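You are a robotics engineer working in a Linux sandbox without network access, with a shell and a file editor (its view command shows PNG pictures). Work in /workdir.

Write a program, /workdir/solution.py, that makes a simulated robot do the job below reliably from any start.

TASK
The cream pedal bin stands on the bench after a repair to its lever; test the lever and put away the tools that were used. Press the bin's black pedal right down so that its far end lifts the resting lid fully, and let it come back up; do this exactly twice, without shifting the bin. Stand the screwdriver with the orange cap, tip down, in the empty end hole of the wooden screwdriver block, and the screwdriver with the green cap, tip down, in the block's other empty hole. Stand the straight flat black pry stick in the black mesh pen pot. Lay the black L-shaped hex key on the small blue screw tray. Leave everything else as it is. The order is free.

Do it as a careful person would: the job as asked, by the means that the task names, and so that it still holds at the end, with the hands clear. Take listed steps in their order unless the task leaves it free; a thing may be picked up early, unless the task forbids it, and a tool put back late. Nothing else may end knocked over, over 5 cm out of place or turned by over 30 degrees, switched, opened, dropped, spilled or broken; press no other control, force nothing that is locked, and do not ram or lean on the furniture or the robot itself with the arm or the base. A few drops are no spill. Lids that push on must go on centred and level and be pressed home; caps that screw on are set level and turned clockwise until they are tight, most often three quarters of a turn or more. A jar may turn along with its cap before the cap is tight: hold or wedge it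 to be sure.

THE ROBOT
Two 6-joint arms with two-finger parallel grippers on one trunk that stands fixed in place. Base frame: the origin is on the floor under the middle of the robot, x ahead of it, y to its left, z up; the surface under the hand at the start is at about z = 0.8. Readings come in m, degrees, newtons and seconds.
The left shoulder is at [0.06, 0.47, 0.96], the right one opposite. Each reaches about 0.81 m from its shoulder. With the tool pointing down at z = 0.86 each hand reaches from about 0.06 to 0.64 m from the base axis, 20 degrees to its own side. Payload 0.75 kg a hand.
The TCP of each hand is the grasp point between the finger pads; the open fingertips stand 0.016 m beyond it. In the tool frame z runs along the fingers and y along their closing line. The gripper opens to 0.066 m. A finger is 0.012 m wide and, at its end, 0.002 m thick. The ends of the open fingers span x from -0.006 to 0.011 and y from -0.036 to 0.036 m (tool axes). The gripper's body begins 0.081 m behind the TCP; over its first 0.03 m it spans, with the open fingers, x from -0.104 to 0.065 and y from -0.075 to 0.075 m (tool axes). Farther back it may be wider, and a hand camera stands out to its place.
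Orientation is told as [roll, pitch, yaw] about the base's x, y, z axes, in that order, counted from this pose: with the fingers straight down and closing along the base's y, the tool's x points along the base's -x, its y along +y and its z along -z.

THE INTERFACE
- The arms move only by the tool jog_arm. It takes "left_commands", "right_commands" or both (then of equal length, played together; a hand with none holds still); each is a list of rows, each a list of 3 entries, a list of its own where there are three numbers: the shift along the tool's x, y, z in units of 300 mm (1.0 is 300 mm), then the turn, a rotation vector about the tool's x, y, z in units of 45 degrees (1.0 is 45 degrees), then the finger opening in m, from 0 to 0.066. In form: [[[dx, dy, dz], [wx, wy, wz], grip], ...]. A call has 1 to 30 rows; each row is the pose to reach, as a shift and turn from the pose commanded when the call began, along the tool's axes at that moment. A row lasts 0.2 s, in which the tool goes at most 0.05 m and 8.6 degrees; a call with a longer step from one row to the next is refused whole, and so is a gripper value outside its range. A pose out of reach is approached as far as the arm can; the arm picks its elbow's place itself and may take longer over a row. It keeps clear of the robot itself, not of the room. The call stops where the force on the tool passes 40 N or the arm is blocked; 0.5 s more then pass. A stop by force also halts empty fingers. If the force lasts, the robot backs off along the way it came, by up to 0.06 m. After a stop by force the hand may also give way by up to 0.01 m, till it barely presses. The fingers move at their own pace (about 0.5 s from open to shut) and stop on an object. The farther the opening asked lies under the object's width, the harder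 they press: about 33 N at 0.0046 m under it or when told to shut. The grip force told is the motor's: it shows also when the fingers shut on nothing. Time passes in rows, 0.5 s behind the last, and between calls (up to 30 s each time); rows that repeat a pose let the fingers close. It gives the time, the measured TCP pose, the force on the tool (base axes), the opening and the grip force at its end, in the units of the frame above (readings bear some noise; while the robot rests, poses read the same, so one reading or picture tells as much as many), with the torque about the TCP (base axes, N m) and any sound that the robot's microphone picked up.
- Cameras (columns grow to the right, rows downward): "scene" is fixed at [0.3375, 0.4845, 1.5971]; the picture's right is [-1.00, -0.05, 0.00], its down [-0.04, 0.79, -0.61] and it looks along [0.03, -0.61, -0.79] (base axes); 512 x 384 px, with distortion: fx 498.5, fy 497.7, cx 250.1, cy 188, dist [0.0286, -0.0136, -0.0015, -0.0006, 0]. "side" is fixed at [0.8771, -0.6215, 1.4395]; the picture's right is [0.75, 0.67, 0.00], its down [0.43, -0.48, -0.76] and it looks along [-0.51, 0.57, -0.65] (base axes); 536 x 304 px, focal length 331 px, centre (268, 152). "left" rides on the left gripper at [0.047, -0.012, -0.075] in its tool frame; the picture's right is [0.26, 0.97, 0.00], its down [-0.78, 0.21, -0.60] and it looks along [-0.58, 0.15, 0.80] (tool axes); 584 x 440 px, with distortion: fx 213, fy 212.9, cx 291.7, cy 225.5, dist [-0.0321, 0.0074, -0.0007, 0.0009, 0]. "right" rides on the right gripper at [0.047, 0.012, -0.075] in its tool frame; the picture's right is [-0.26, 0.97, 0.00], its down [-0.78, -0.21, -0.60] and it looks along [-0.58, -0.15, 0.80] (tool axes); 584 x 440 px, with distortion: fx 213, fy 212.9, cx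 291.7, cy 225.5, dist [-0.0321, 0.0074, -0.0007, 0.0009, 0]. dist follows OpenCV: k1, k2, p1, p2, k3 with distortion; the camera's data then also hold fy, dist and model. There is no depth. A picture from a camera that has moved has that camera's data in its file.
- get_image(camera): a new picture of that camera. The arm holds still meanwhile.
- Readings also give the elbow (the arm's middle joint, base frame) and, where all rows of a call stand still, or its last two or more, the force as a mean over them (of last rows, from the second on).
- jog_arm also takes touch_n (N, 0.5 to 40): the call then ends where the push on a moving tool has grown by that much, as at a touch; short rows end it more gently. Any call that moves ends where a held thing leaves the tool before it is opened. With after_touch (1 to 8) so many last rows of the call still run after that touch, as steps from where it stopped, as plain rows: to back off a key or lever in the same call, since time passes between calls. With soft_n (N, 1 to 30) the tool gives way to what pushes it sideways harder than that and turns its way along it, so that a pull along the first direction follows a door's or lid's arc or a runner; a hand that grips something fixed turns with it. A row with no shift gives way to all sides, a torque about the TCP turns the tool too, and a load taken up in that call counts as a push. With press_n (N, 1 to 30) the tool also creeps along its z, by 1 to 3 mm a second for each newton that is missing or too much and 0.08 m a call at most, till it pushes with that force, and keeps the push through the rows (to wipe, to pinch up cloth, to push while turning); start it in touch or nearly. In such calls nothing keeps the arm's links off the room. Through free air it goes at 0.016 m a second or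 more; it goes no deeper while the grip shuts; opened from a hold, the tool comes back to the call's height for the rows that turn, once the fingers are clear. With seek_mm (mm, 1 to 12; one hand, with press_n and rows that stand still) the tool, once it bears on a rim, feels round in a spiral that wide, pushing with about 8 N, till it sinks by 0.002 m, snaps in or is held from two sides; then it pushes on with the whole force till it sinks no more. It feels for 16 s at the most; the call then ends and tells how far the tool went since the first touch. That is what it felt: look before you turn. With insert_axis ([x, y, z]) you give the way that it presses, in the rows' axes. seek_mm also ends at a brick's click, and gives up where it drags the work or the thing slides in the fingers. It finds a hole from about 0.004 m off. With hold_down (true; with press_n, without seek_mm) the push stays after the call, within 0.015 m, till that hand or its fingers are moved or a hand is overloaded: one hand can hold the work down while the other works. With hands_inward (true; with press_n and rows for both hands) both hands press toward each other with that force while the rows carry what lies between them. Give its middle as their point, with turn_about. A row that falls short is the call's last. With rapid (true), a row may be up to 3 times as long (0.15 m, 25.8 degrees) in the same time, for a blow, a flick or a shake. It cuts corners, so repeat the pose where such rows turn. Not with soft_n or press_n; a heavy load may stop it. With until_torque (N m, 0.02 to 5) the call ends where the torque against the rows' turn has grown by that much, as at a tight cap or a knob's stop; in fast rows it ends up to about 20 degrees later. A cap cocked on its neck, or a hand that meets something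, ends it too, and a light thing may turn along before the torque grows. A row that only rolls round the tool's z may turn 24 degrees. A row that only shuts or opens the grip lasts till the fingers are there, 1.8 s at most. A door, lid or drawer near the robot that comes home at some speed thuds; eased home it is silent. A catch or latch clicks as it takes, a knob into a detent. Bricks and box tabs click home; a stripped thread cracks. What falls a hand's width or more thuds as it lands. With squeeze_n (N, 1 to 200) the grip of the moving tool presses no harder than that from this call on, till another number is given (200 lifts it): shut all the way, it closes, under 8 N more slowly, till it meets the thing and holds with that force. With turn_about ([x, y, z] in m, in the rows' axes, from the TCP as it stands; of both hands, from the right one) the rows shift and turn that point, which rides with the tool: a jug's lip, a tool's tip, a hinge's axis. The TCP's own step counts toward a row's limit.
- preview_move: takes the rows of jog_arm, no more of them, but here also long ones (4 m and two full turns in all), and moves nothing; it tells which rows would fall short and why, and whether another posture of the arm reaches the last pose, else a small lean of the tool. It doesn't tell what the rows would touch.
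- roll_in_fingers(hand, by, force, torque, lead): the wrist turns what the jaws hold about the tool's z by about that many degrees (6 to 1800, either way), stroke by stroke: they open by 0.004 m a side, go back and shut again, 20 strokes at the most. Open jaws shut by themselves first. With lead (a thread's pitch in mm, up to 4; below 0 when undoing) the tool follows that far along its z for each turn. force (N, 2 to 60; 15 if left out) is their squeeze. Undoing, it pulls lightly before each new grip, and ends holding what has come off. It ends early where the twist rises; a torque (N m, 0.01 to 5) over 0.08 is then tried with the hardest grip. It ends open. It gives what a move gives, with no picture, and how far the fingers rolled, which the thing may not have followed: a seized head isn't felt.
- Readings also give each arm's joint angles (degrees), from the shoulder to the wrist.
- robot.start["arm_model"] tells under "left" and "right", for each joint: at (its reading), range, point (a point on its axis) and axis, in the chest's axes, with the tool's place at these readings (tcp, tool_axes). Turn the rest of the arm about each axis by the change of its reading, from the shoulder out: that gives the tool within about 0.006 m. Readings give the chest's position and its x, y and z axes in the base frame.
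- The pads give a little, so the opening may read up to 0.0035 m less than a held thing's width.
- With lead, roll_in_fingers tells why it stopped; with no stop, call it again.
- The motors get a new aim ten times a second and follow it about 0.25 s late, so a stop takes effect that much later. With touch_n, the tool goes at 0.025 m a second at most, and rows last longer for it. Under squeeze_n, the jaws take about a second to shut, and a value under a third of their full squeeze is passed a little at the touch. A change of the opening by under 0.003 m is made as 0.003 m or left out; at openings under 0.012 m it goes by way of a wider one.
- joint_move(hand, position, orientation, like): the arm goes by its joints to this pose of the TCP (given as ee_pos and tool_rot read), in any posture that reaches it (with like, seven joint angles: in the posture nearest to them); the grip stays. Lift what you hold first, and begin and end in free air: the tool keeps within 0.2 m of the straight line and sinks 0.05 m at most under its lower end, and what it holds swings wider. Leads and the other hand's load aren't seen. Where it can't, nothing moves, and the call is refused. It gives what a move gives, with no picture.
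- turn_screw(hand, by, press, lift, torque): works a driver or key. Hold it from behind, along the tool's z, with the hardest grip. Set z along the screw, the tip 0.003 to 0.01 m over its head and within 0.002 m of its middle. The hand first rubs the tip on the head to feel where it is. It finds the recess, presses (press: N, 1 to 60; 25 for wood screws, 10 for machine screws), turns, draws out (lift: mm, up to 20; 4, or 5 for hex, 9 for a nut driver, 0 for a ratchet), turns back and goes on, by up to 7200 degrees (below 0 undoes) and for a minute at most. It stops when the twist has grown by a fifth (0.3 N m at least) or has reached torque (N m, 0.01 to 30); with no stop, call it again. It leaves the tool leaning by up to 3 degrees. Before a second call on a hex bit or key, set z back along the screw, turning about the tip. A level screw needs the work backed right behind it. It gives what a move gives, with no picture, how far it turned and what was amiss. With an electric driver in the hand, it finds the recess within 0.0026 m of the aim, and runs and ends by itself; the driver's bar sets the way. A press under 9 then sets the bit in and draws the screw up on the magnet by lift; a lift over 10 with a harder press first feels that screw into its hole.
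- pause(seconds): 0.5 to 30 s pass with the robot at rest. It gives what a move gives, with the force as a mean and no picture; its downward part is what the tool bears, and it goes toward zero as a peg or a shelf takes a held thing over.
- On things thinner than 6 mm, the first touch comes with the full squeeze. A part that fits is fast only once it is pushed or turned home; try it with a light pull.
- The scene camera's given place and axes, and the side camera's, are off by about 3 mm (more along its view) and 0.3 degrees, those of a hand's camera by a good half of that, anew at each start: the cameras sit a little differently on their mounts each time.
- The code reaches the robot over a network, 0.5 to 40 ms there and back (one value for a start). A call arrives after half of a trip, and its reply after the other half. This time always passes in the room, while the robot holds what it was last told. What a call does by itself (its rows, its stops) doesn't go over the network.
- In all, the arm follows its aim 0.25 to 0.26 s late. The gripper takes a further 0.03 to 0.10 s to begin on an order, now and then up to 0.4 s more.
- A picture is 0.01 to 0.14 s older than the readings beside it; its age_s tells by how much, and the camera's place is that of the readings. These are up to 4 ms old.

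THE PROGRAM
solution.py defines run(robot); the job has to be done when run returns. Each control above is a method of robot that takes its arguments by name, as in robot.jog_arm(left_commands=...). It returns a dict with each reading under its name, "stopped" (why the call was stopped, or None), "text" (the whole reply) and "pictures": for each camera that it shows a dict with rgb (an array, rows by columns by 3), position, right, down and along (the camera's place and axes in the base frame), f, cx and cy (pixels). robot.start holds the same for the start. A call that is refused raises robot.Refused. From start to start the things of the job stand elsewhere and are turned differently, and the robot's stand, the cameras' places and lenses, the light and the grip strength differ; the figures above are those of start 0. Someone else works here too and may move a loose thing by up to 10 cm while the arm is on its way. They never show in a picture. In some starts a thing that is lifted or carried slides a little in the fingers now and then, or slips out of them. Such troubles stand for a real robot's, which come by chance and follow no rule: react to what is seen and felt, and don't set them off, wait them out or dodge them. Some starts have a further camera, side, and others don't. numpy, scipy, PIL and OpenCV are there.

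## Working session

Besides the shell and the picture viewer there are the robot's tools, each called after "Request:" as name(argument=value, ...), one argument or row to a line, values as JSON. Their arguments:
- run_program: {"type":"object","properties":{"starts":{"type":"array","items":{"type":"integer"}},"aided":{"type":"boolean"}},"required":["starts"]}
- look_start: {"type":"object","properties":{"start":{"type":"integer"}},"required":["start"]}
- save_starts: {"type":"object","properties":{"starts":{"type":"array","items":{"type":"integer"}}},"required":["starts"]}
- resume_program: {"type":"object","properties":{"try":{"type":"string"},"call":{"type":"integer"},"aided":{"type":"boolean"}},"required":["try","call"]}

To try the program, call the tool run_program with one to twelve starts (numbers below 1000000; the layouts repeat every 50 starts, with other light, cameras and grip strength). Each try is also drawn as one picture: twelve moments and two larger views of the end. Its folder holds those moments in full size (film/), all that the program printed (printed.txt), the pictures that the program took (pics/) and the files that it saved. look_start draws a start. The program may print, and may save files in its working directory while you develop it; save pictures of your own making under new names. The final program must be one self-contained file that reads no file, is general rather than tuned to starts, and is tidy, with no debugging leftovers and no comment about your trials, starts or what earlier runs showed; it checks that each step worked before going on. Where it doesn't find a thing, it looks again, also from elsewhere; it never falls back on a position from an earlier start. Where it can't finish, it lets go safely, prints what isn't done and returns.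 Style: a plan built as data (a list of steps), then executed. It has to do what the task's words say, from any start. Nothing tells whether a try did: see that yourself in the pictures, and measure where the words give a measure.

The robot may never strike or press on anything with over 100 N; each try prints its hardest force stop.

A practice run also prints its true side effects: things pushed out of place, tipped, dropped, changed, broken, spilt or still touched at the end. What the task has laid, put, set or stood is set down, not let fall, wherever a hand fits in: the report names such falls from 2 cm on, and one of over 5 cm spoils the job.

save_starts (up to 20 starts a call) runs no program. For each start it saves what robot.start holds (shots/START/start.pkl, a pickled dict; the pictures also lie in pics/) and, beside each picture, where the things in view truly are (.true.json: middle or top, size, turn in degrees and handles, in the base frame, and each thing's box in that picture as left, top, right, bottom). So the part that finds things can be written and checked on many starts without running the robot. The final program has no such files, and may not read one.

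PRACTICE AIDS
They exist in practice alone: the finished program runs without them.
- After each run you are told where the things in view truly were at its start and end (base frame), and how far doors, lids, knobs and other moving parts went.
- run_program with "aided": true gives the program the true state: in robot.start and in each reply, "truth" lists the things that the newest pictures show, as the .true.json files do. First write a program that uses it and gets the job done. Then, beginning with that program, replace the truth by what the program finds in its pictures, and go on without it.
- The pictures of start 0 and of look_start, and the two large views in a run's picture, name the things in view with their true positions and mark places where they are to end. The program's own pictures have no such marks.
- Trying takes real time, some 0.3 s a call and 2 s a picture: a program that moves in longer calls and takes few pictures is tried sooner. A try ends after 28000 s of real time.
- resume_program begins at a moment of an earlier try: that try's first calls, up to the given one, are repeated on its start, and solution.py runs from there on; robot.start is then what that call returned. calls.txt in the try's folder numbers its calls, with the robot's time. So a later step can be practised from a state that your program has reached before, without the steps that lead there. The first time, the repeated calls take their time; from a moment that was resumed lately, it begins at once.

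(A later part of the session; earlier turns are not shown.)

```bash
cd /workdir/dev/src; sed -n 40,146p a_geometry.py; cat b_shapes.py
```

```text
    pose = np.eye(4)
    pose[:3, :3] = cv2.Rodrigues(np.asarray(vector, float))[0]
    return pose


def aimed(place, along, x_hint):
    """The pose at a place whose z lies along a direction and whose x is nearest to a hint."""
    pose = shift(place)
    z = unit(np.asarray(along, float))
    y = unit(np.cross(z, x_hint))
    pose[:3, :3] = np.column_stack([np.cross(y, z), y, z])
    return pose


def inverse(pose):
    return np.linalg.inv(pose)


def carry(pose, points):
    return np.asarray(points) @ pose[:3, :3].T + pose[:3, 3]


def rotation_vector(pose):
    return Rotation.from_matrix(pose[:3, :3]).as_rotvec()


def heading(azimuth, elevation=0.0):
    return np.array([np.cos(azimuth) * np.cos(elevation),
                     np.sin(azimuth) * np.cos(elevation), np.sin(elevation)])


def line(start, end, count):
    return np.linspace(np.array(start, float), np.array(end, float), count)


def circle(radius, height, count=8):
    return np.array([radius * heading(2 * np.pi * k / count) + height * Z for k in range(count)])


# ---------------------------------------------------------------- the robot's build

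SHOULDER = {"left": np.array([0.06, 0.47, 0.96]), "right": np.array([0.06, -0.47, 0.96])}
UPPER_ARM, UPPER_ARM_KINK = np.hypot(0.3, 0.05955), np.arctan2(0.05955, 0.3)
FOREARM, HAND = 0.3, 0.1997
JOINT_LOW = np.array([-120, -95, 25, -160, 15, -162]) * DEG     # the wrist always stays bent
JOINT_HIGH = np.array([120, 62, 165, 160, 118, 162]) * DEG
OPEN = 0.066
FINGERTIP = np.array([0.004, 0.0, 0.0155])                      # in the tool frame
# Convex pieces of one finger: x, distance outside the opening, z in the tool frame.
FINGER = (np.array([[0.009, 0, 0.016], [-0.001, 0, 0.016], [0.009, 0.002, 0.016],
                    [-0.001, 0.002, 0.016], [0.022, 0.005, -0.042], [0.022, 0.023, -0.042],
                    [-0.027, 0.006, -0.054], [-0.027, 0.024, -0.054]]),
          np.array([[x, y, z] for y in (0.005, 0.025) for x, z in
                    ((0.024, -0.040), (0.029, -0.047), (0.027, -0.056), (0.019, -0.085),
                     (-0.02, -0.09), (-0.027, -0.054))]))
# Balls (x, y, z, radius) that cover one finger, and the rest of the hand.
FINGER_BALLS = np.array(
    [[x, 0.001 + 0.17 * back, 0.0135 - back, 0.0025 + 0.16 * back]
     for back in (0, 0.005, 0.012, 0.021, 0.032, 0.046, 0.062, 0.08)
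     for x in np.linspace(0.001 - 0.3 * min(back, 0.06), 0.007 + 0.2 * min(back, 0.06), 3)])
HAND_BALLS = np.array(
    [[x, y, -0.096, 0.021] for x in (-0.012, 0.01) for y in np.linspace(-0.06, 0.06, 6)]
    + [[0.05, 0.0, -0.079, 0.024], [-0.05, 0, -0.125, 0.022], [-0.08, 0, -0.12, 0.034],
       [0, 0, -0.125, 0.036], [0, 0, -0.16, 0.036], [0, 0, -0.2, 0.038]])


def chain(side, q):
    """The tool's pose for joint angles q, and a point on each joint's axis, and the axes."""
    waist = turn(Z * q[0])
    forearm = waist @ turn(Y * (q[1] + q[2]))
    rolled = forearm @ turn(Z * q[3])
    tool = rolled @ turn(Y * q[4]) @ turn(Z * q[5])
    elbow = SHOULDER[side] + UPPER_ARM * heading(q[0], np.pi / 2 - q[1] - UPPER_ARM_KINK)
    wrist = elbow + FOREARM * forearm[:3, 2]
    tool[:3, 3] = wrist + HAND * tool[:3, 2]
    points = np.array([SHOULDER[side], SHOULDER[side], elbow, wrist, wrist, wrist])
    axes = np.array([Z, waist[:3, 1], waist[:3, 1], forearm[:3, 2], rolled[:3, 1], tool[:3, 2]])
    return tool, points, axes


def joints_for(side, tool):
    """The joint angles for a tool pose, with the elbow up; they may lie beyond the limits."""
    wrist = carry(tool, -HAND * Z) - SHOULDER[side]
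    far = np.linalg.norm(wrist)
    waist, lean = np.arctan2(wrist[1], wrist[0]), np.arccos(wrist[2] / far)
    upper, lower = (np.arccos(np.clip((a * a + far * far - b * b) / (2 * a * far), -1, 1))
                    for a, b in ((UPPER_ARM, FOREARM), (FOREARM, UPPER_ARM)))
    rest = inverse(turn(Z * waist) @ turn(Y * (lean + lower))) @ tool
    return np.array([waist, lean - upper - UPPER_ARM_KINK, upper + lower + UPPER_ARM_KINK,
                     np.arctan2(rest[1, 2], rest[0, 2]), np.arccos(np.clip(rest[2, 2], -1, 1)),
                     np.arctan2(rest[2, 1], -rest[2, 0])])


def joint_room(q):
    """How far the joints are from their nearest limit; below zero beyond it."""
    return min((q - JOINT_LOW).min(), (JOINT_HIGH - q).min())


def arm_balls(side, q, opening):
    """Balls that cover an arm in a posture: first the fingers, then the hand, then the links."""
    tool, points, _ = chain(side, q)
    finger = FINGER_BALLS + [0, opening / 2, 0, 0]
    hand = np.vstack([finger, finger * [1, -1, 1, 1], HAND_BALLS])
    hand[:, :3] = carry(tool, hand[:, :3])
    links = np.vstack([line(points[3], points[2], 8)[1:], line(points[2], points[1], 6)[1:-1]])
    return np.vstack([hand, np.column_stack([links, np.full(len(links), 0.048)])])


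# ---------------------------------------------------------------- what the things look like

# Measures of red, green and blue that are about 1 on a thing and about 0 on the white bench.
TINTS = {
    "black": lambda r, g, b: 1.35 - 1.5 * np.maximum(np.maximum(r, g), b),
    "pale": lambda r, g, b: r + g - 1.1,
    "hole": lambda r, g, b: 2.2 - 2.5 * r - g,
    "blue": lambda r, g, b: 3 * (b - r),
    "wood": lambda r, g, b: 2.6 * (r - b),
    "cream": lambda r, g, b: 6 * r + 3 * g - 9 * b,
    "yellow": lambda r, g, b: r + g - 2 * b,
    "green": lambda r, g, b: 4 * (g - np.maximum(r, b)),
    "orange": lambda r, g, b: 2.5 * (r - g),
}


class Part:
    """A convex prism with rounded corners; each level is a height and an inset of the walls."""

    def __init__(self, tint, length, width, levels, rounding=None, at=np.eye(4), solid=True):
        self.tint, self.at, self.solid = tint, at, solid
        self.rounding = width / 2 if rounding is None else rounding
        self.core = np.array([length, width]) / 2 - self.rounding
        levels = [level if isinstance(level, tuple) else (level, 0.0) for level in levels]
        self.bottom, self.top = levels[0][0], levels[-1][0]
        rays = circle(1, 0, 48 if self.rounding > 0.02 else 16) @ turn(Z * 0.01)[:3, :3]
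        corners = np.sign(rays) * [*self.core, 0]
        self.corners = carry(at, np.vstack([corners + rays * (self.rounding - inset) + height * Z
                                            for height, inset in levels]))

    def balls(self):
        """Balls that cover a slim part."""
        count = int((self.top - self.bottom) / 0.01) + 2
        radius = self.rounding + self.core.max()
        axis = line((self.bottom + radius) * Z, (self.top - radius) * Z, count)
        return np.column_stack([carry(self.at, axis), np.full(count, radius)])

    def distance(self, points):
        """Signed distance from points that are given in the prism's own frame."""
        beyond = np.maximum(np.abs(points[..., :2]) - self.core, 0)
        across = np.hypot(beyond[..., 0], beyond[..., 1]) - self.rounding
        along = np.maximum(self.bottom - points[..., 2], points[..., 2] - self.top)
        inside = np.minimum(np.maximum(across, along), 0)
        return np.hypot(np.maximum(across, 0), np.maximum(along, 0)) + inside


@dataclass
class Shape:
    """A thing's parts, and how it is searched for.

    Each probe names a tint, points that show it and points beside them that don't.  The first
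    probe holds however the thing is turned.
    """
    parts: list
    probes: list
    rests: tuple = (shift(0, 0, BENCH),)     # the ways it lies on the bench
    detail: float = 0.004                    # the coarsest pixel in which it can be told
    turns: int = 72                          # headings tried in a search
    likeness: float = 0.72                   # the least score of its probes that counts
    slack: float = 0.0004                    # how far its true outline may be from the parts'
    two_way: bool = False                    # whether it looks the same after half a turn
    limb: tuple = ()                         # points just beyond a part that sticks out along y

    def corners(self):
        return np.vstack([part.corners for part in self.parts if part.solid])


def spot(tint, radius, height=0.0):
    return tint, height * Z, circle(radius, height)


def stripe(tint, start, end, count, beside):
    points = line(start, end, count)
    return tint, np.vstack([points, points]), np.vstack([points + beside, points - beside])


def ends(tint, inside, outside):
    return tint, np.array(inside, float), np.array(outside, float)


ALONG_X = turn(Y * np.pi / 2)                # lays a prism's axis along x
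DRIVER_TIP = np.array([0.128, 0, 0])         # from the middle of the cap
STICK_END = np.array([0.071, 0, 0])
HOLES = [np.array([x, 0, 0.042]) for x in (-0.054, -0.018, 0.018, 0.054)]   # the empty end first
HOLE_DEPTH = 0.037
POT_RADIUS, POT_HEIGHT, POT_FLOOR = 0.04, 0.098, 0.004
TRAY_FLOOR = 0.003
PEDAL_TOP, PEDAL_TRAVEL = 0.044, 0.026
BIN_AXIS = shift(0.149, 0, 0)                # from the middle of the pedal


def driver_shape(cap):
    cap_levels = [(-0.007, 0.0024), -0.004, 0.003, (0.0064, 0.0012)]
    handle_levels = [(0.0064, 0.0014), 0.016, 0.070, (0.0785, 0.0024), (0.0795, 0.0036)]
    return Shape(
        [Part(cap, 0.014, 0.014, cap_levels, at=ALONG_X),
         Part("black", 0.014, 0.014, handle_levels, at=ALONG_X),
         Part(None, 0.006, 0.006, [0.0795, DRIVER_TIP[0]], at=ALONG_X)],
        [spot(cap, 0.017), stripe("black", 0.06 * X, 0.07 * X, 2, 0.014 * Y),
         stripe("black", 0.02 * X, 0.05 * X, 4, 0.014 * Y), ends("black", [0.07 * X], [0.1 * X])],
        rests=(shift(0, 0, BENCH + 0.007),), detail=0.003)


SHAPES = {
    "screw tray": Shape(
        [Part("blue", 0.1404, 0.1004, [0, 0.009], 0.006, solid=False)]
        + [Part(None, 0.14, 0.002, [0, 0.009], at=shift(y * Y)) for y in (-0.049, 0, 0.049)]
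        + [Part(None, 0.002, 0.1, [0, 0.009], 0.001, shift(x * X)) for x in (-0.069, 0.069)],
        [spot("blue", 0.105, 0.005),
         ends("blue", [(x, y * 0.04, 0.005) for x in (-0.055, 0, 0.055) for y in (-1, 1)],
              [(x, y * 0.061, 0.005) for x in (-0.055, 0, 0.055) for y in (-1, 1)]),
         ends("blue", [(x * 0.058, y, 0.005) for y in (-0.035, 0, 0.035) for x in (-1, 1)],
              [(x * 0.083, y, 0.005) for y in (-0.035, 0, 0.035) for x in (-1, 1)])],
        detail=0.007, turns=36, two_way=True),
    "block": Shape(
        [Part("wood", 0.1444, 0.0524, [0, 0.042], 0.002)]
        + [Part("hole", 0.0088, 0.0088, [0.0002], 0.0002, shift(hole), solid=False)
           for hole in HOLES[:2]],
        [spot("wood", 0.12, 0.03),
         ends("wood", [(x, y * 0.018, 0.042) for x in (-0.06, -0.03, 0, 0.06) for y in (-1, 1)],
              [(x, y * 0.075, 0.021) for x in (-0.06, -0.03, 0, 0.06) for y in (-1, 1)]),
         stripe("hole", HOLES[0], HOLES[1], 2, 0.013 * Y),
         ends("black", [hole + z * Z for hole in HOLES[2:] for z in (0.03, 0.05, 0.07)],
              [(-0.036, 0, 0.042)])],
        detail=0.003, slack=0.0006),
    "blue driver": driver_shape("blue"),
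    "yellow driver": driver_shape("yellow"),
    "orange driver": driver_shape("orange"),
    "green driver": driver_shape("green"),
    "pen pot": Shape(
        [Part("black", 0.0804, 0.0804, [0, 0.007], solid=False),
         Part("black", 0.081, 0.081, [0.0915, POT_HEIGHT], solid=False),
         Part(None, 0.08, 0.08, [0, POT_HEIGHT])],
        [spot("black", 0.075),
         ends("black", circle(0.028, 0.003, 12), circle(0.052, 0.003, 12)),
         ends("black", circle(0.039, 0.095, 16), circle(0.052, 0.095, 16))],
        turns=1, likeness=0.6, slack=0.001),
    "bin": Shape(
        [Part("black", 0.048, 0.094, [0.034, 0.042, (PEDAL_TOP, 0.001)], 0.011),
         Part("black", 0.246, 0.246, [0, 0.025], at=BIN_AXIS),
         Part("pale", 0.244, 0.244, [0.026, 0.337], at=BIN_AXIS),
         Part(None, 0.25, 0.25, [0.337, 0.38], at=BIN_AXIS),
         Part(None, 0.03, 0.075, [0.345, 0.36], 0.002, shift(0.024, 0, 0))],
        [spot("black", 0.07, PEDAL_TOP),
         ends("cream", carry(BIN_AXIS, [0.12 * heading(a) + z * Z for a in (2.7, np.pi, 3.6)
                                        for z in (0.09, 0.14)]), [PEDAL_TOP * Z]),
         ends("black", [(x, y, PEDAL_TOP) for x in (-0.016, 0.016) for y in (-0.036, 0, 0.036)],
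              [(0.024, 0, 0.1)]),
         ends("black", [(-0.012, y, 0.04) for y in (-0.036, 0.036, -0.03, 0.03)],
              [(-0.025, -0.062, 0.04), (-0.025, 0.062, 0.04), (-0.045, -0.03, 0.04),
               (-0.045, 0.03, 0.04)])],
        detail=0.005, slack=0.0015),
    "pry stick": Shape(
        [Part("black", 0.0042, 0.0068, [(-0.0705, 0.002), -0.05, 0.05, (0.0705, 0.002)], 0.0021,
              ALONG_X)],
        [spot("black", 0.012), stripe("black", -0.06 * X, -0.045 * X, 3, 0.008 * Y),
         stripe("black", 0.045 * X, 0.06 * X, 3, 0.008 * Y),
         stripe("black", -0.035 * X, 0.035 * X, 7, 0.008 * Y),
         ends("black", [-0.058 * X, 0.058 * X], [-0.079 * X, 0.079 * X])],
        rests=(shift(0, 0, BENCH + 0.002),), detail=0.0027, turns=120, slack=0.0012,
        two_way=True),
    "hex key": Shape(
        [Part("black", 0.0058, 0.0058, [-0.0475, 0.04], at=ALONG_X),
         Part("black", 0.0058, 0.0058, [0.005, 0.0332], at=aimed(0.0447 * X, Y, X))],
        [spot("black", 0.011), stripe("black", -0.04 * X, -0.03 * X, 2, 0.008 * Y),
         stripe("black", -0.02 * X, 0.03 * X, 5, 0.008 * Y),
         stripe("black", (0.0447, 0.012, 0), (0.0447, 0.027, 0), 3, 0.008 * X),
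         ends("black", [-0.04 * X, 0.036 * X], [-0.058 * X, 0.056 * X])],
        rests=(shift(0, 0, BENCH + 0.0025), shift(0, 0, BENCH + 0.0025) @ turn(X * np.pi)),
        detail=0.0027, turns=90,
        limb=[(x, y, 0) for x in (0.053, 0.061) for y in (0.015, 0.03)]),
}
STANDING = {"blue driver": 2, "yellow driver": 3}       # the holes that are taken


def stood_in(hole):
    """The pose, in the block's frame, of a screwdriver that stands in a hole."""
    return shift(HOLES[hole] - HOLE_DEPTH * Z) @ ALONG_X @ shift(-DRIVER_TIP)
```

```bash
cd /workdir/dev/src; cat c_world.py
```

```text
# ---------------------------------------------------------------- the estimate of the world

EDGE_BIAS = 0.3      # pixels by which blur moves an edge into the darker thing
SURE = 0.85          # the likeness from which a thing is no longer searched for elsewhere


def spread(tilt, spin, across, up):
    """Standard deviations of a pose's turn and shift, with z as the upright."""
    return np.array([tilt * DEG, tilt * DEG, spin * DEG, across, across, up])


STOOD = spread(1, 0.1, 0.002, 0.0005)     # how a screwdriver stands in its hole
NUDGED = spread(0, 2, 0.004, 0)           # how a touch may move a thing
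FLAT = spread(0.2, 15, 0.05, 0.0003)      # how a thing that has just been found may lie
PROPPED = spread(5, 15, 0.05, 0.004)      # the same once let go, perhaps on something low


class Belief:
    """Mean and covariance of all the small corrections that the pictures tell."""

    def __init__(self):
        self.mean, self.cov = np.zeros(0), np.zeros((0, 0))

    def add(self, deviations):
        count = len(deviations)
        columns = np.arange(count) + len(self.mean)
        self.mean, self.cov = np.pad(self.mean, (0, count)), np.pad(self.cov, (0, count))
        self.fade(columns, 0.0, deviations)
        return columns

    def fade(self, columns, kept, deviations):
        """Keep only a share of what is known about some corrections."""
        self.mean[columns] *= kept
        self.cov[columns] *= kept
        self.cov[:, columns] *= kept
        self.cov[columns, columns] += (1 - kept ** 2) * np.square(deviations)


class Body:
    """A thing or a camera: its pose is estimated in a parent's frame or in the base frame."""

    def __init__(self, belief, name, shape=None):
        self.belief, self.name, self.shape = belief, name, shape
        self.columns = belief.add(np.zeros(6))
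        self.parent = self.base = None
        self.likeness = 0.0      # how well its probes fitted where it was found
        self.mistakes = []       # places where a close look did not show it
        self.play = NUDGED       # how it may move unnoticed
        self.left_at = None      # where it last left the fingers, as a complex number

    def put(self, base, deviations, parent=None):
        self.parent, self.base = parent, base
        self.play = 2 * deviations if parent else NUDGED
        self.belief.fade(self.columns, 0.0, deviations)

    def disbelieve(self):
        self.likeness = 0.0
        self.mistakes.append(self.pose()[:3, 3])

    def mistakes_at(self, places):
        """How often it was wrongly believed near places, given as complex numbers."""
        return sum(np.abs(places - complex(*place[:2])) < 0.015 for place in self.mistakes)

    def loosen(self, deviations):
        """Allow for a move that the body may have made."""
        self.belief.cov[self.columns, self.columns] += np.square(deviations)

    def local_pose(self):
        correction = self.belief.mean[self.columns]
        pose = turn(correction[:3]) @ self.base
        pose[:3, 3] = self.base[:3, 3] + correction[3:]
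        return pose

    def pose(self):
        return self.parent.pose() @ self.local_pose() if self.parent else self.local_pose()

    def twists(self):
        """The body's turn and shift (about the base's origin) for each correction."""
        twists = self.parent.twists() if self.parent else np.zeros((6, len(self.belief.mean)))
        axes = self.parent.pose()[:3, :3] if self.parent else np.eye(3)
        twists[:3, self.columns[:3]] = twists[3:, self.columns[3:]] = axes
        twists[3:, self.columns[:3]] = np.cross(self.pose()[:3, 3], axes.T).T
        return twists

    def distance(self, points, without=None):
        pose = self.pose()
        return np.min([part.distance(carry(inverse(pose @ part.at), points))
                       for part in self.shape.parts if part.solid and part is not without]
                      + [np.ones(np.shape(points)[:-1])], axis=0)


class Hand:
    """An arm's readings and their errors: of its stand, and of its joints, lasting or not."""
    STAND = np.full(3, 0.007)
    LASTING = np.array([1.5, 1.5, 1.5, 2.5, 2.5, 2.5]) * DEG
    CHANGING = np.array([0.05, 0.08, 0.08, 0.15, 0.15, 0.15]) * DEG

    def __init__(self, belief, side):
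        self.belief, self.side = belief, side
        self.stand, self.lasting, self.changing = map(
            belief.add, (self.STAND, self.LASTING, self.CHANGING))
        self.read = self.opening = None

    def note(self, reply):
        tool = shift(reply[self.side + "_ee_pos"])
        rolled = Rotation.from_euler("xyz", reply[self.side + "_tool_rot"], degrees=True)
        tool[:3, :3] = rolled.as_matrix() @ np.diag([-1, 1, -1])
        read = joints_for(self.side, tool)
        if self.read is not None:
            moved = np.abs(read - self.read).max()
            self.belief.fade(self.changing, np.exp(-moved / 0.8), self.CHANGING)
        self.read, self.opening = read, reply[self.side + "_gripper_width"]

    def error(self):
        return self.belief.mean[self.lasting] + self.belief.mean[self.changing]

    def pose(self, read=None):
        """Where the tool truly is at given readings, or at the present ones."""
        joints = (self.read if read is None else read) + self.error()
        return shift(self.belief.mean[self.stand]) @ chain(self.side, joints)[0]

    def posture(self, tool):
        """The readings at which the tool truly has a pose."""
        return joints_for(self.side, shift(-self.belief.mean[self.stand]) @ tool) - self.error()

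    def twists(self):
        _, points, axes = chain(self.side, self.read + self.error())
        twists = np.zeros((6, len(self.belief.mean)))
        twists[3:, self.stand] = np.eye(3)
        twists[:, self.lasting] = np.vstack([axes.T, np.cross(points, axes).T])
        twists[:, self.changing] = twists[:, self.lasting]
        return twists

    def balls(self, read=None, opening=None):
        joints = (self.read if read is None else read) + self.error()
        balls = arm_balls(self.side, joints, self.opening if opening is None else opening)
        return balls + [*self.belief.mean[self.stand], 0]


def ball_distance(points, balls):
    squares = (np.square(points).sum(-1)[..., None] + np.square(balls[:, :3]).sum(1)
               - 2 * points @ balls[:, :3].T)
    return (np.sqrt(np.maximum(squares, 0)) - balls[:, 3]).min(-1)


def camera_pose(picture):
    return aimed(picture["position"], picture["along"], picture["right"])


class View:
    """A picture without lens distortion, scaled so that the bench is white."""

    def __init__(self, picture, camera):
        self.camera = camera
        self.focal = np.array([picture["f"], picture.get("fy", picture["f"])])
        self.centre = np.array([picture["cx"], picture["cy"]]) - 0.5
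        rgb = picture["rgb"].astype(np.float32)
        light = rgb.mean(2)
        low, high = np.percentile(light, (80, 97))
        rgb /= np.median(rgb[(light >= low) & (light <= high)], 0)
        lens = np.column_stack([np.vstack([np.diag(self.focal), [0, 0]]), [*self.centre, 1]])
        maps = cv2.initUndistortRectifyMap(lens, np.array(picture.get("dist", [0] * 5), float),
                                           None, lens, light.shape[::-1], cv2.CV_32FC1)
        rgb = cv2.GaussianBlur(cv2.remap(rgb, *maps, cv2.INTER_CUBIC), (0, 0), 0.55)
        self.tints = {name: tint(*cv2.split(rgb)) for name, tint in TINTS.items()}
        filled = cv2.remap(np.ones(light.shape, np.float32), *maps, cv2.INTER_NEAREST)
        self.frame = cv2.erode(filled, np.ones((7, 7)), borderValue=0)
        self.free = self.frame
        if camera.parent:
            self.mask_fingers(camera.parent.opening)

    def mask_fingers(self, opening):
        self.free = self.frame.copy()
        for piece, mirror in itertools.product(FINGER, (1, -1)):
            corners = carry(self.camera.parent.pose(), (piece + opening / 2 * Y) * [1, mirror, 1])
            hull = cv2.convexHull(self.project(corners)[0].astype(np.int32))
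            cv2.fillConvexPoly(self.free, hull, 0)
            cv2.polylines(self.free, [hull], True, 0, 13)
        self.free[-30:] = 0

    def project(self, points, pose=None):
        """Pixels and depths of points, for the camera as it stands or at another pose."""
        seen = carry(inverse(self.camera.pose() if pose is None else pose), points)
        depth = np.maximum(seen[..., 2], 0.002)
        return seen[..., :2] / depth[..., None] * self.focal + self.centre, depth

    def slopes(self, points):
        """How the pixels of points move with a turn and shift of the points."""
        pixels, depth = self.project(points)
        axes = self.camera.pose()[:3, :3].T
        moves = (self.focal[:, None] * axes[:2] - (pixels - self.centre)[..., None] * axes[2])
        moves /= depth[:, None, None]
        return np.concatenate([np.cross(points[:, None], moves), moves], -1)

    @staticmethod
    def lookup(image, pixels):
        flat = np.clip(pixels.reshape(-1, 2), -9, 9999).astype(np.float32)
        padded = np.pad(flat, ((0, 1024 - len(flat) % 1024), (0, 0))).reshape(-1, 1024, 2)
        values = cv2.remap(image, padded, None, cv2.INTER_LINEAR)
        return values.ravel()[:len(flat)].reshape(pixels.shape[:-1])

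    def shows(self, pixels):
        return self.lookup(self.free, pixels) > 0.5

    def pixel_size(self, points):
        """About how much one pixel covers at these points."""
        return self.project(points)[1] / self.focal[0]

    def probe(self, probe, places, turns, rest):
        """How well a probe fits at places and turns on the bench, both as complex numbers."""
        tint, *sides = probe
        pixels = []
        for side in np.broadcast_arrays(*sides):
            side = carry(rest, side)
            flat = places[:, None] + turns[:, None] * (side[:, 0] + 1j * side[:, 1])
            points = np.stack(np.broadcast_arrays(flat.real, flat.imag, side[:, 2]), -1)
            pixels.append(self.project(points)[0])
        inside, outside = (self.lookup(self.tints[tint], side) for side in pixels)
        undecided = ~self.shows(pixels[0]) | ~self.shows(pixels[1])
        if tint == "black":
            undecided |= np.minimum(inside, outside) > 0.6
        return np.where(undecided, 0.3, np.clip((inside - outside) / 0.6, 0, 1)).mean(1)

    def outline(self, corners):
        """Points on the outline of a convex solid, and their outward normals in the picture."""
        pixels, depth = self.project(corners)
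        pixels, corners = pixels[depth > 0.01], corners[depth > 0.01]
        if len(corners) < 8:
            return np.zeros((0, 3)), np.zeros((0, 2))
        start = cv2.convexHull(pixels.astype(np.float32), returnPoints=False).ravel()
        end = np.roll(start, -1)
        edges = pixels[end] - pixels[start]
        lengths, along = np.linalg.norm(edges, axis=1), unit(edges)
        bends = np.arccos(np.clip((along * np.roll(along, 1, 0)).sum(1), -1, 1))
        shares = lengths / lengths.sum() + 0.02 * (bends + np.roll(bends, -1))
        count = int(np.clip(lengths.sum() / 4, 10, 60))
        places = np.interp((np.arange(count) + 0.5) / count * shares.sum(),
                           np.r_[0, np.cumsum(shares)], np.arange(len(start) + 1))
        edge, part = places.astype(int), places[:, None] % 1
        points = corners[start[edge]] * (1 - part) + corners[end[edge]] * part
        return points, along[edge][:, ::-1] * [1, -1]


@dataclass
class Outline:
    """The points of a thing's outline that a view should show."""
    points: np.ndarray       # in the thing's frame
    normals: np.ndarray
    tints: np.ndarray
    shares: np.ndarray       # of their parts' outlines
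    visible: float           # the share of the whole outline that they make up

    def values(self, view, pixels):
        """Each point's own tint at the pixels that are given for it."""
        values = np.zeros(pixels.shape[:-1])
        for tint in set(self.tints):
            values[self.tints == tint] = view.lookup(view.tints[tint], pixels[self.tints == tint])
        return values

    def edges(self, view, pixels, span):
        """How far out from each pixel the best edge lies, whether there is one, and whether
        none can show because the background has the same tint."""
        steps = np.arange(-span - 1.5, span + 1.6, 0.5)
        profile = self.values(view, pixels[:, None] + steps[:, None] * self.normals[:, None])
        drop, steps = profile[:, :-4] - profile[:, 4:], steps[2:-2]
        before, at, after = drop[:, :-2], drop[:, 1:-1], drop[:, 2:]
        peaks = np.where((at >= before) & (at > after), at, 0)
        best = np.argmax(peaks * (1 - 0.5 * np.square(steps[1:-1] / span)), 1)
        rows = np.arange(len(best))
        before, at, after, peak = (values[rows, best] for values in (before, at, after, peaks))
        fine = 0.25 * (before - after) / np.minimum(before - 2 * at + after, -1e-6)
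        found = (peak > 0.15) & view.shows(pixels)
        merged = (profile[:, 2:-2].min(1) > 0.55) | ~view.shows(pixels)
        return steps[best + 1] + np.clip(fine, -0.5, 0.5) + EDGE_BIAS, found, merged & ~found


class World:
    """The hands, the cameras and the things, as far as the pictures have shown them."""

    def __init__(self):
        self.belief = Belief()
        self.hands = {side: Hand(self.belief, side) for side in SIDES}
        self.things = {name: Body(self.belief, name, shape) for name, shape in SHAPES.items()}
        self.cameras, self.first_views = {}, {}
        self.random = np.random.default_rng(0)

    def note(self, reply):
        for hand in self.hands.values():
            hand.note(reply)

    def known(self):
        return [thing for thing in self.things.values() if thing.base is not None]

    def view(self, name, picture):
        hand, base = self.hands.get(name), camera_pose(picture)
        if hand:
            base = inverse(chain(name, hand.read)[0]) @ base
        if name not in self.cameras:
            self.cameras[name] = Body(self.belief, name)
            mount = spread(0.2, 0.2, 0.002, 0.002) if hand else spread(0.35, 0.35, 0.005, 0.005)
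            self.cameras[name].put(base, mount, hand)
        self.cameras[name].base = base
        view = View(picture, self.cameras[name])
        self.first_views.setdefault(name, view)
        return view

    def doubt(self, body, point, other):
        """How unsure it is, seen from above, where a body's point lies relative to another body."""
        twists = body.twists() - other.twists()
        moves = (twists[3:] + np.cross(twists[:3].T, carry(body.pose(), point)).T)[:2]
        return np.sqrt(np.linalg.eigvalsh(moves @ self.belief.cov @ moves.T).max())

    def hidden(self, points, eye, thing, part, looker):
        """Which points on a part of a thing something hides from an eye on the looker's hand."""
        steps = np.minimum(np.r_[0:0.04:0.003, 0.04:0.16:0.007, 0.16:0.7:0.02],
                           np.linalg.norm(points - eye, axis=1)[:, None] - 0.02)
        rays = points[:, None] + steps[..., None] * unit(eye - points)[:, None]
        blocked = thing.distance(rays, part) < (-0.0004 if part else -1)
        for other in self.known():
            if other is not thing and other is not thing.parent:
                blocked |= other.distance(rays) < 0.001 + 0.015 * steps
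        for hand in self.hands.values():
            if hand is not looker:
                blocked |= ball_distance(rays, hand.balls()) < 0.002 + 0.015 * steps
        return blocked.any(1)

    def outline(self, view, thing):
        pose, eye, pieces, total = thing.pose(), view.camera.pose()[:3, 3], [], 0
        for part in thing.shape.parts:
            if part.tint:
                points, normals = view.outline(carry(pose, part.corners))
                count = len(points)
                keep = view.shows(view.project(points)[0]) & (points[:, 2] > BENCH - 0.008)
                if keep.any():
                    keep[keep] = ~self.hidden(points[keep], eye, thing, part, view.camera.parent)
                total += max(count, 10)
                pieces.append((carry(inverse(pose), points[keep]), normals[keep],
                               np.full(keep.sum(), part.tint),
                               np.full(keep.sum(), 1 / max(count, 1))))
        columns = [np.concatenate(column) for column in zip(*pieces)]
        return Outline(*columns, len(columns[0]) / total)

    def lay_over(self, view, thing, outline):
        """Move the estimate, within its uncertainty, so that the outline lies on the picture."""
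        points = carry(thing.pose(), outline.points)
        twists = thing.twists() - view.camera.twists()
        sizes, axes = np.linalg.eigh(twists @ self.belief.cov @ twists.T)
        sizes = np.sqrt(np.maximum(sizes, 1e-14))
        pixels, moves = view.project(points)[0], view.slopes(points) @ (axes * sizes)
        doubt = np.sqrt(np.square(moves).sum((1, 2)).mean())
        best, reach, count = np.zeros(6), 1.3, int(min(100 * doubt ** 2, 8000))
        normals = outline.normals[:, None]
        while reach * doubt > 1.5:
            tries = np.vstack([best, best + reach * self.random.normal(size=(count, 6))])
            moved = pixels[:, None] + (moves @ tries.T).transpose(0, 2, 1)
            contrast = (outline.values(view, moved - 1.3 * normals)
                        - outline.values(view, moved + (1.5 + 0.1 * reach * doubt) * normals))
            scores = (np.clip(contrast, -0.3, 0.6) * view.shows(moved)).mean(0)
            best = tries[np.argmax(scores - 0.004 * np.square(tries).sum(1))]
            reach, count = reach / 3, min(count, 600)
        self.belief.mean += self.belief.cov @ twists.T @ axes @ (best / sizes)

    def match(self, view, thing, least_visible=0.12, overlaid=False):
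        """Fit a thing to a view, and keep the fit if the edges agree and the thing can be there.

        Gives the share of the edges that agree (0 unless the fit is kept), and the share of the
        thing's outline that could be judged.
        """
        belief, prior = self.belief, self.belief.mean.copy()
        outline = self.outline(view, thing)
        visible = outline.visible
        if visible >= least_visible and not overlaid:
            self.lay_over(view, thing, outline)
        for span, anew in ((5, True), (4, False), (3, False), (2.5, True), (2, False), (2, False)):
            if anew and outline.visible >= least_visible:
                outline = self.outline(view, thing)
            if outline.visible < least_visible:
                belief.mean = prior
                return 0.0, visible
            points = carry(thing.pose(), outline.points)
            offsets, found, merged = outline.edges(view, view.project(points)[0], span)
            slopes = np.einsum("ni,nij->nj", outline.normals, view.slopes(points))
            twists = thing.twists() - view.camera.twists()
            noise = np.hypot(0.35, thing.shape.slack / view.pixel_size(points))
            weights = found * 8 * outline.shares / noise ** 2
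            weights /= np.square(1 + np.square(offsets / (0.4 * span + noise)))
            sureness = slopes.T @ (weights[:, None] * slopes)
            doubt = twists @ belief.cov @ twists.T
            gain = np.linalg.inv(np.eye(6) + sureness @ doubt)
            pull = gain @ slopes.T @ (weights * (offsets + slopes @ twists @ (belief.mean - prior)))
            belief.mean = prior + belief.cov @ twists.T @ pull
        visible = outline.visible * np.mean(~merged)
        agreeing = np.sum(found & (np.abs(offsets) < 0.7 + noise)) / max(np.sum(~merged), 1)
        self.debug = (outline, offsets, found, pull @ doubt @ pull, view.pixel_size(points), agreeing)  # DEBUG
        if visible < least_visible or agreeing < 0.7 or pull @ doubt @ pull > 25:
            belief.mean = prior
            return 0.0, visible
        belief.cov -= belief.cov @ twists.T @ gain @ sureness @ twists @ belief.cov
        belief.cov = (belief.cov + belief.cov.T) / 2
        return agreeing, visible

    def candidates(self, view, thing):
        """The few poses on the bench at which a thing's probes fit a view best, with scores."""
        shape = thing.shape
        step = 0.0025 if shape.detail <= 0.003 else 0.004
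        grid = np.mgrid[tuple(slice(*ends, step) for ends in zip(*WORK_AREA))].reshape(2, -1).T
        points = np.column_stack([grid, np.full(len(grid), BENCH)])
        points = points[(view.pixel_size(points) < shape.detail)
                        & view.shows(view.project(points)[0])]
        places = points[:, 0] + 1j * points[:, 1]
        scores = view.probe(shape.probes[0], places, np.ones(len(places)), shape.rests[0])
        best = np.argsort(-scores)[:min(4000, np.sum(scores > 0.35))]
        points[:, 2] += 0.012 if thing.left_at else 0.003
        for other in self.known():
            if other is not thing:
                best = best[other.distance(points[best]) > 0.002]
        rated = []
        for rest in shape.rests:
            at = np.repeat(places[best], shape.turns)
            turns = np.tile(np.exp(2j * np.pi * np.arange(shape.turns) / shape.turns), len(best))
            total = np.zeros(len(at))
            for probe in shape.probes[1:]:
                scores = view.probe(probe, at, turns, rest)
                total += scores / (len(shape.probes) - 1)
                at, turns, total = at[scores > 0.25], turns[scores > 0.25], total[scores > 0.25]
            total -= 0.12 * thing.mistakes_at(at)
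            if thing.left_at:
                total -= np.clip(np.abs(at - thing.left_at) - 0.12, 0, 0.15)
            for k in np.argsort(-total)[:min(100, np.sum(total > shape.likeness))]:
                place = shift(at[k].real, at[k].imag, 0)
                rated.append((total[k], place @ turn(Z * np.angle(turns[k])) @ rest))
        chosen = []
        for score, pose in sorted(rated, key=lambda pair: -pair[0]):
            if all(np.abs((pose - other) * [1, 1, 1, 15]).max() > 0.3 for _, other in chosen):
                chosen.append((score, pose))
        return chosen[:3]

    def search(self, view, thing):
        """Look for a thing anywhere on the bench, where it fits better than it has so far."""
        before = self.belief.mean.copy(), self.belief.cov.copy(), thing.parent, thing.base
        facing = X if thing.base is None else thing.pose()[:3, 0]
        for score, pose in self.candidates(view, thing):
            if score > thing.likeness:
                if thing.shape.two_way and pose[:3, 0] @ facing < 0:
                    pose = pose @ turn(Z * np.pi)
                thing.put(pose, PROPPED if thing.left_at else FLAT)
                if self.match(view, thing, 0.4, overlaid=True)[0]:
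                    thing.likeness = score
                    return True
        self.belief.mean, self.belief.cov, thing.parent, thing.base = before
        return False

    def follow(self, view, thing):
        """Match a thing where it is believed to be or a little way off; gives whether it is."""
        agreeing, visible = self.match(view, thing)
        if not agreeing and visible > 0.3:
            before = self.belief.cov.copy()
            thing.loosen(thing.play)
            agreeing = self.match(view, thing)[0]
            self.debug_log(view, thing, visible, 0)  # DEBUG
            if not agreeing:
                self.belief.cov = before
        self.debug_log(view, thing, visible, agreeing)  # DEBUG
        place = thing.pose()[:3, 3]
        coarseness = view.pixel_size(place) / thing.shape.detail
        if visible > 0.5 and coarseness < 1 and not agreeing:
            thing.likeness = 0.0
        elif visible > 0.5 and coarseness < 0.5 and not thing.mistakes_at(complex(*place[:2])):
            thing.likeness = max(thing.likeness, 0.9 * agreeing * visible)
        return agreeing > 0

    def droop(self, view, thing):
        """A limb that doesn't show, where the white bench ends, hangs down over its edge."""
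        pose = thing.pose()
        pixels = view.project(carry(pose, thing.shape.limb))[0]
        if (abs(pose[2, 2]) > 0.9 and view.shows(pixels).all()
                and view.lookup(view.tints["black"], pixels).min() > 0.3):
            thing.put(pose @ turn(-X * np.sign(pose[2, 2]) * np.pi / 2), 2 * NUDGED)
            self.match(view, thing)
            print("   droop")  # DEBUG

    def see(self, view):
        """Use a view for all things; gives those that it shows."""
        shown = {thing for thing in self.known() if self.follow(view, thing)}
        for name, thing in self.things.items():
            if name in STANDING:
                if thing.base is None and self.things["block"] in shown:
                    thing.put(stood_in(STANDING[name]), STOOD, self.things["block"])
            elif not thing.parent and thing.likeness < SURE:
                if self.search(view, thing):
                    shown.add(thing)
                if thing in shown and thing.shape.limb and thing.likeness < SURE:
                    self.droop(view, thing)
                self.debug_log(view, thing, None, thing in shown)  # DEBUG
        return shown
```

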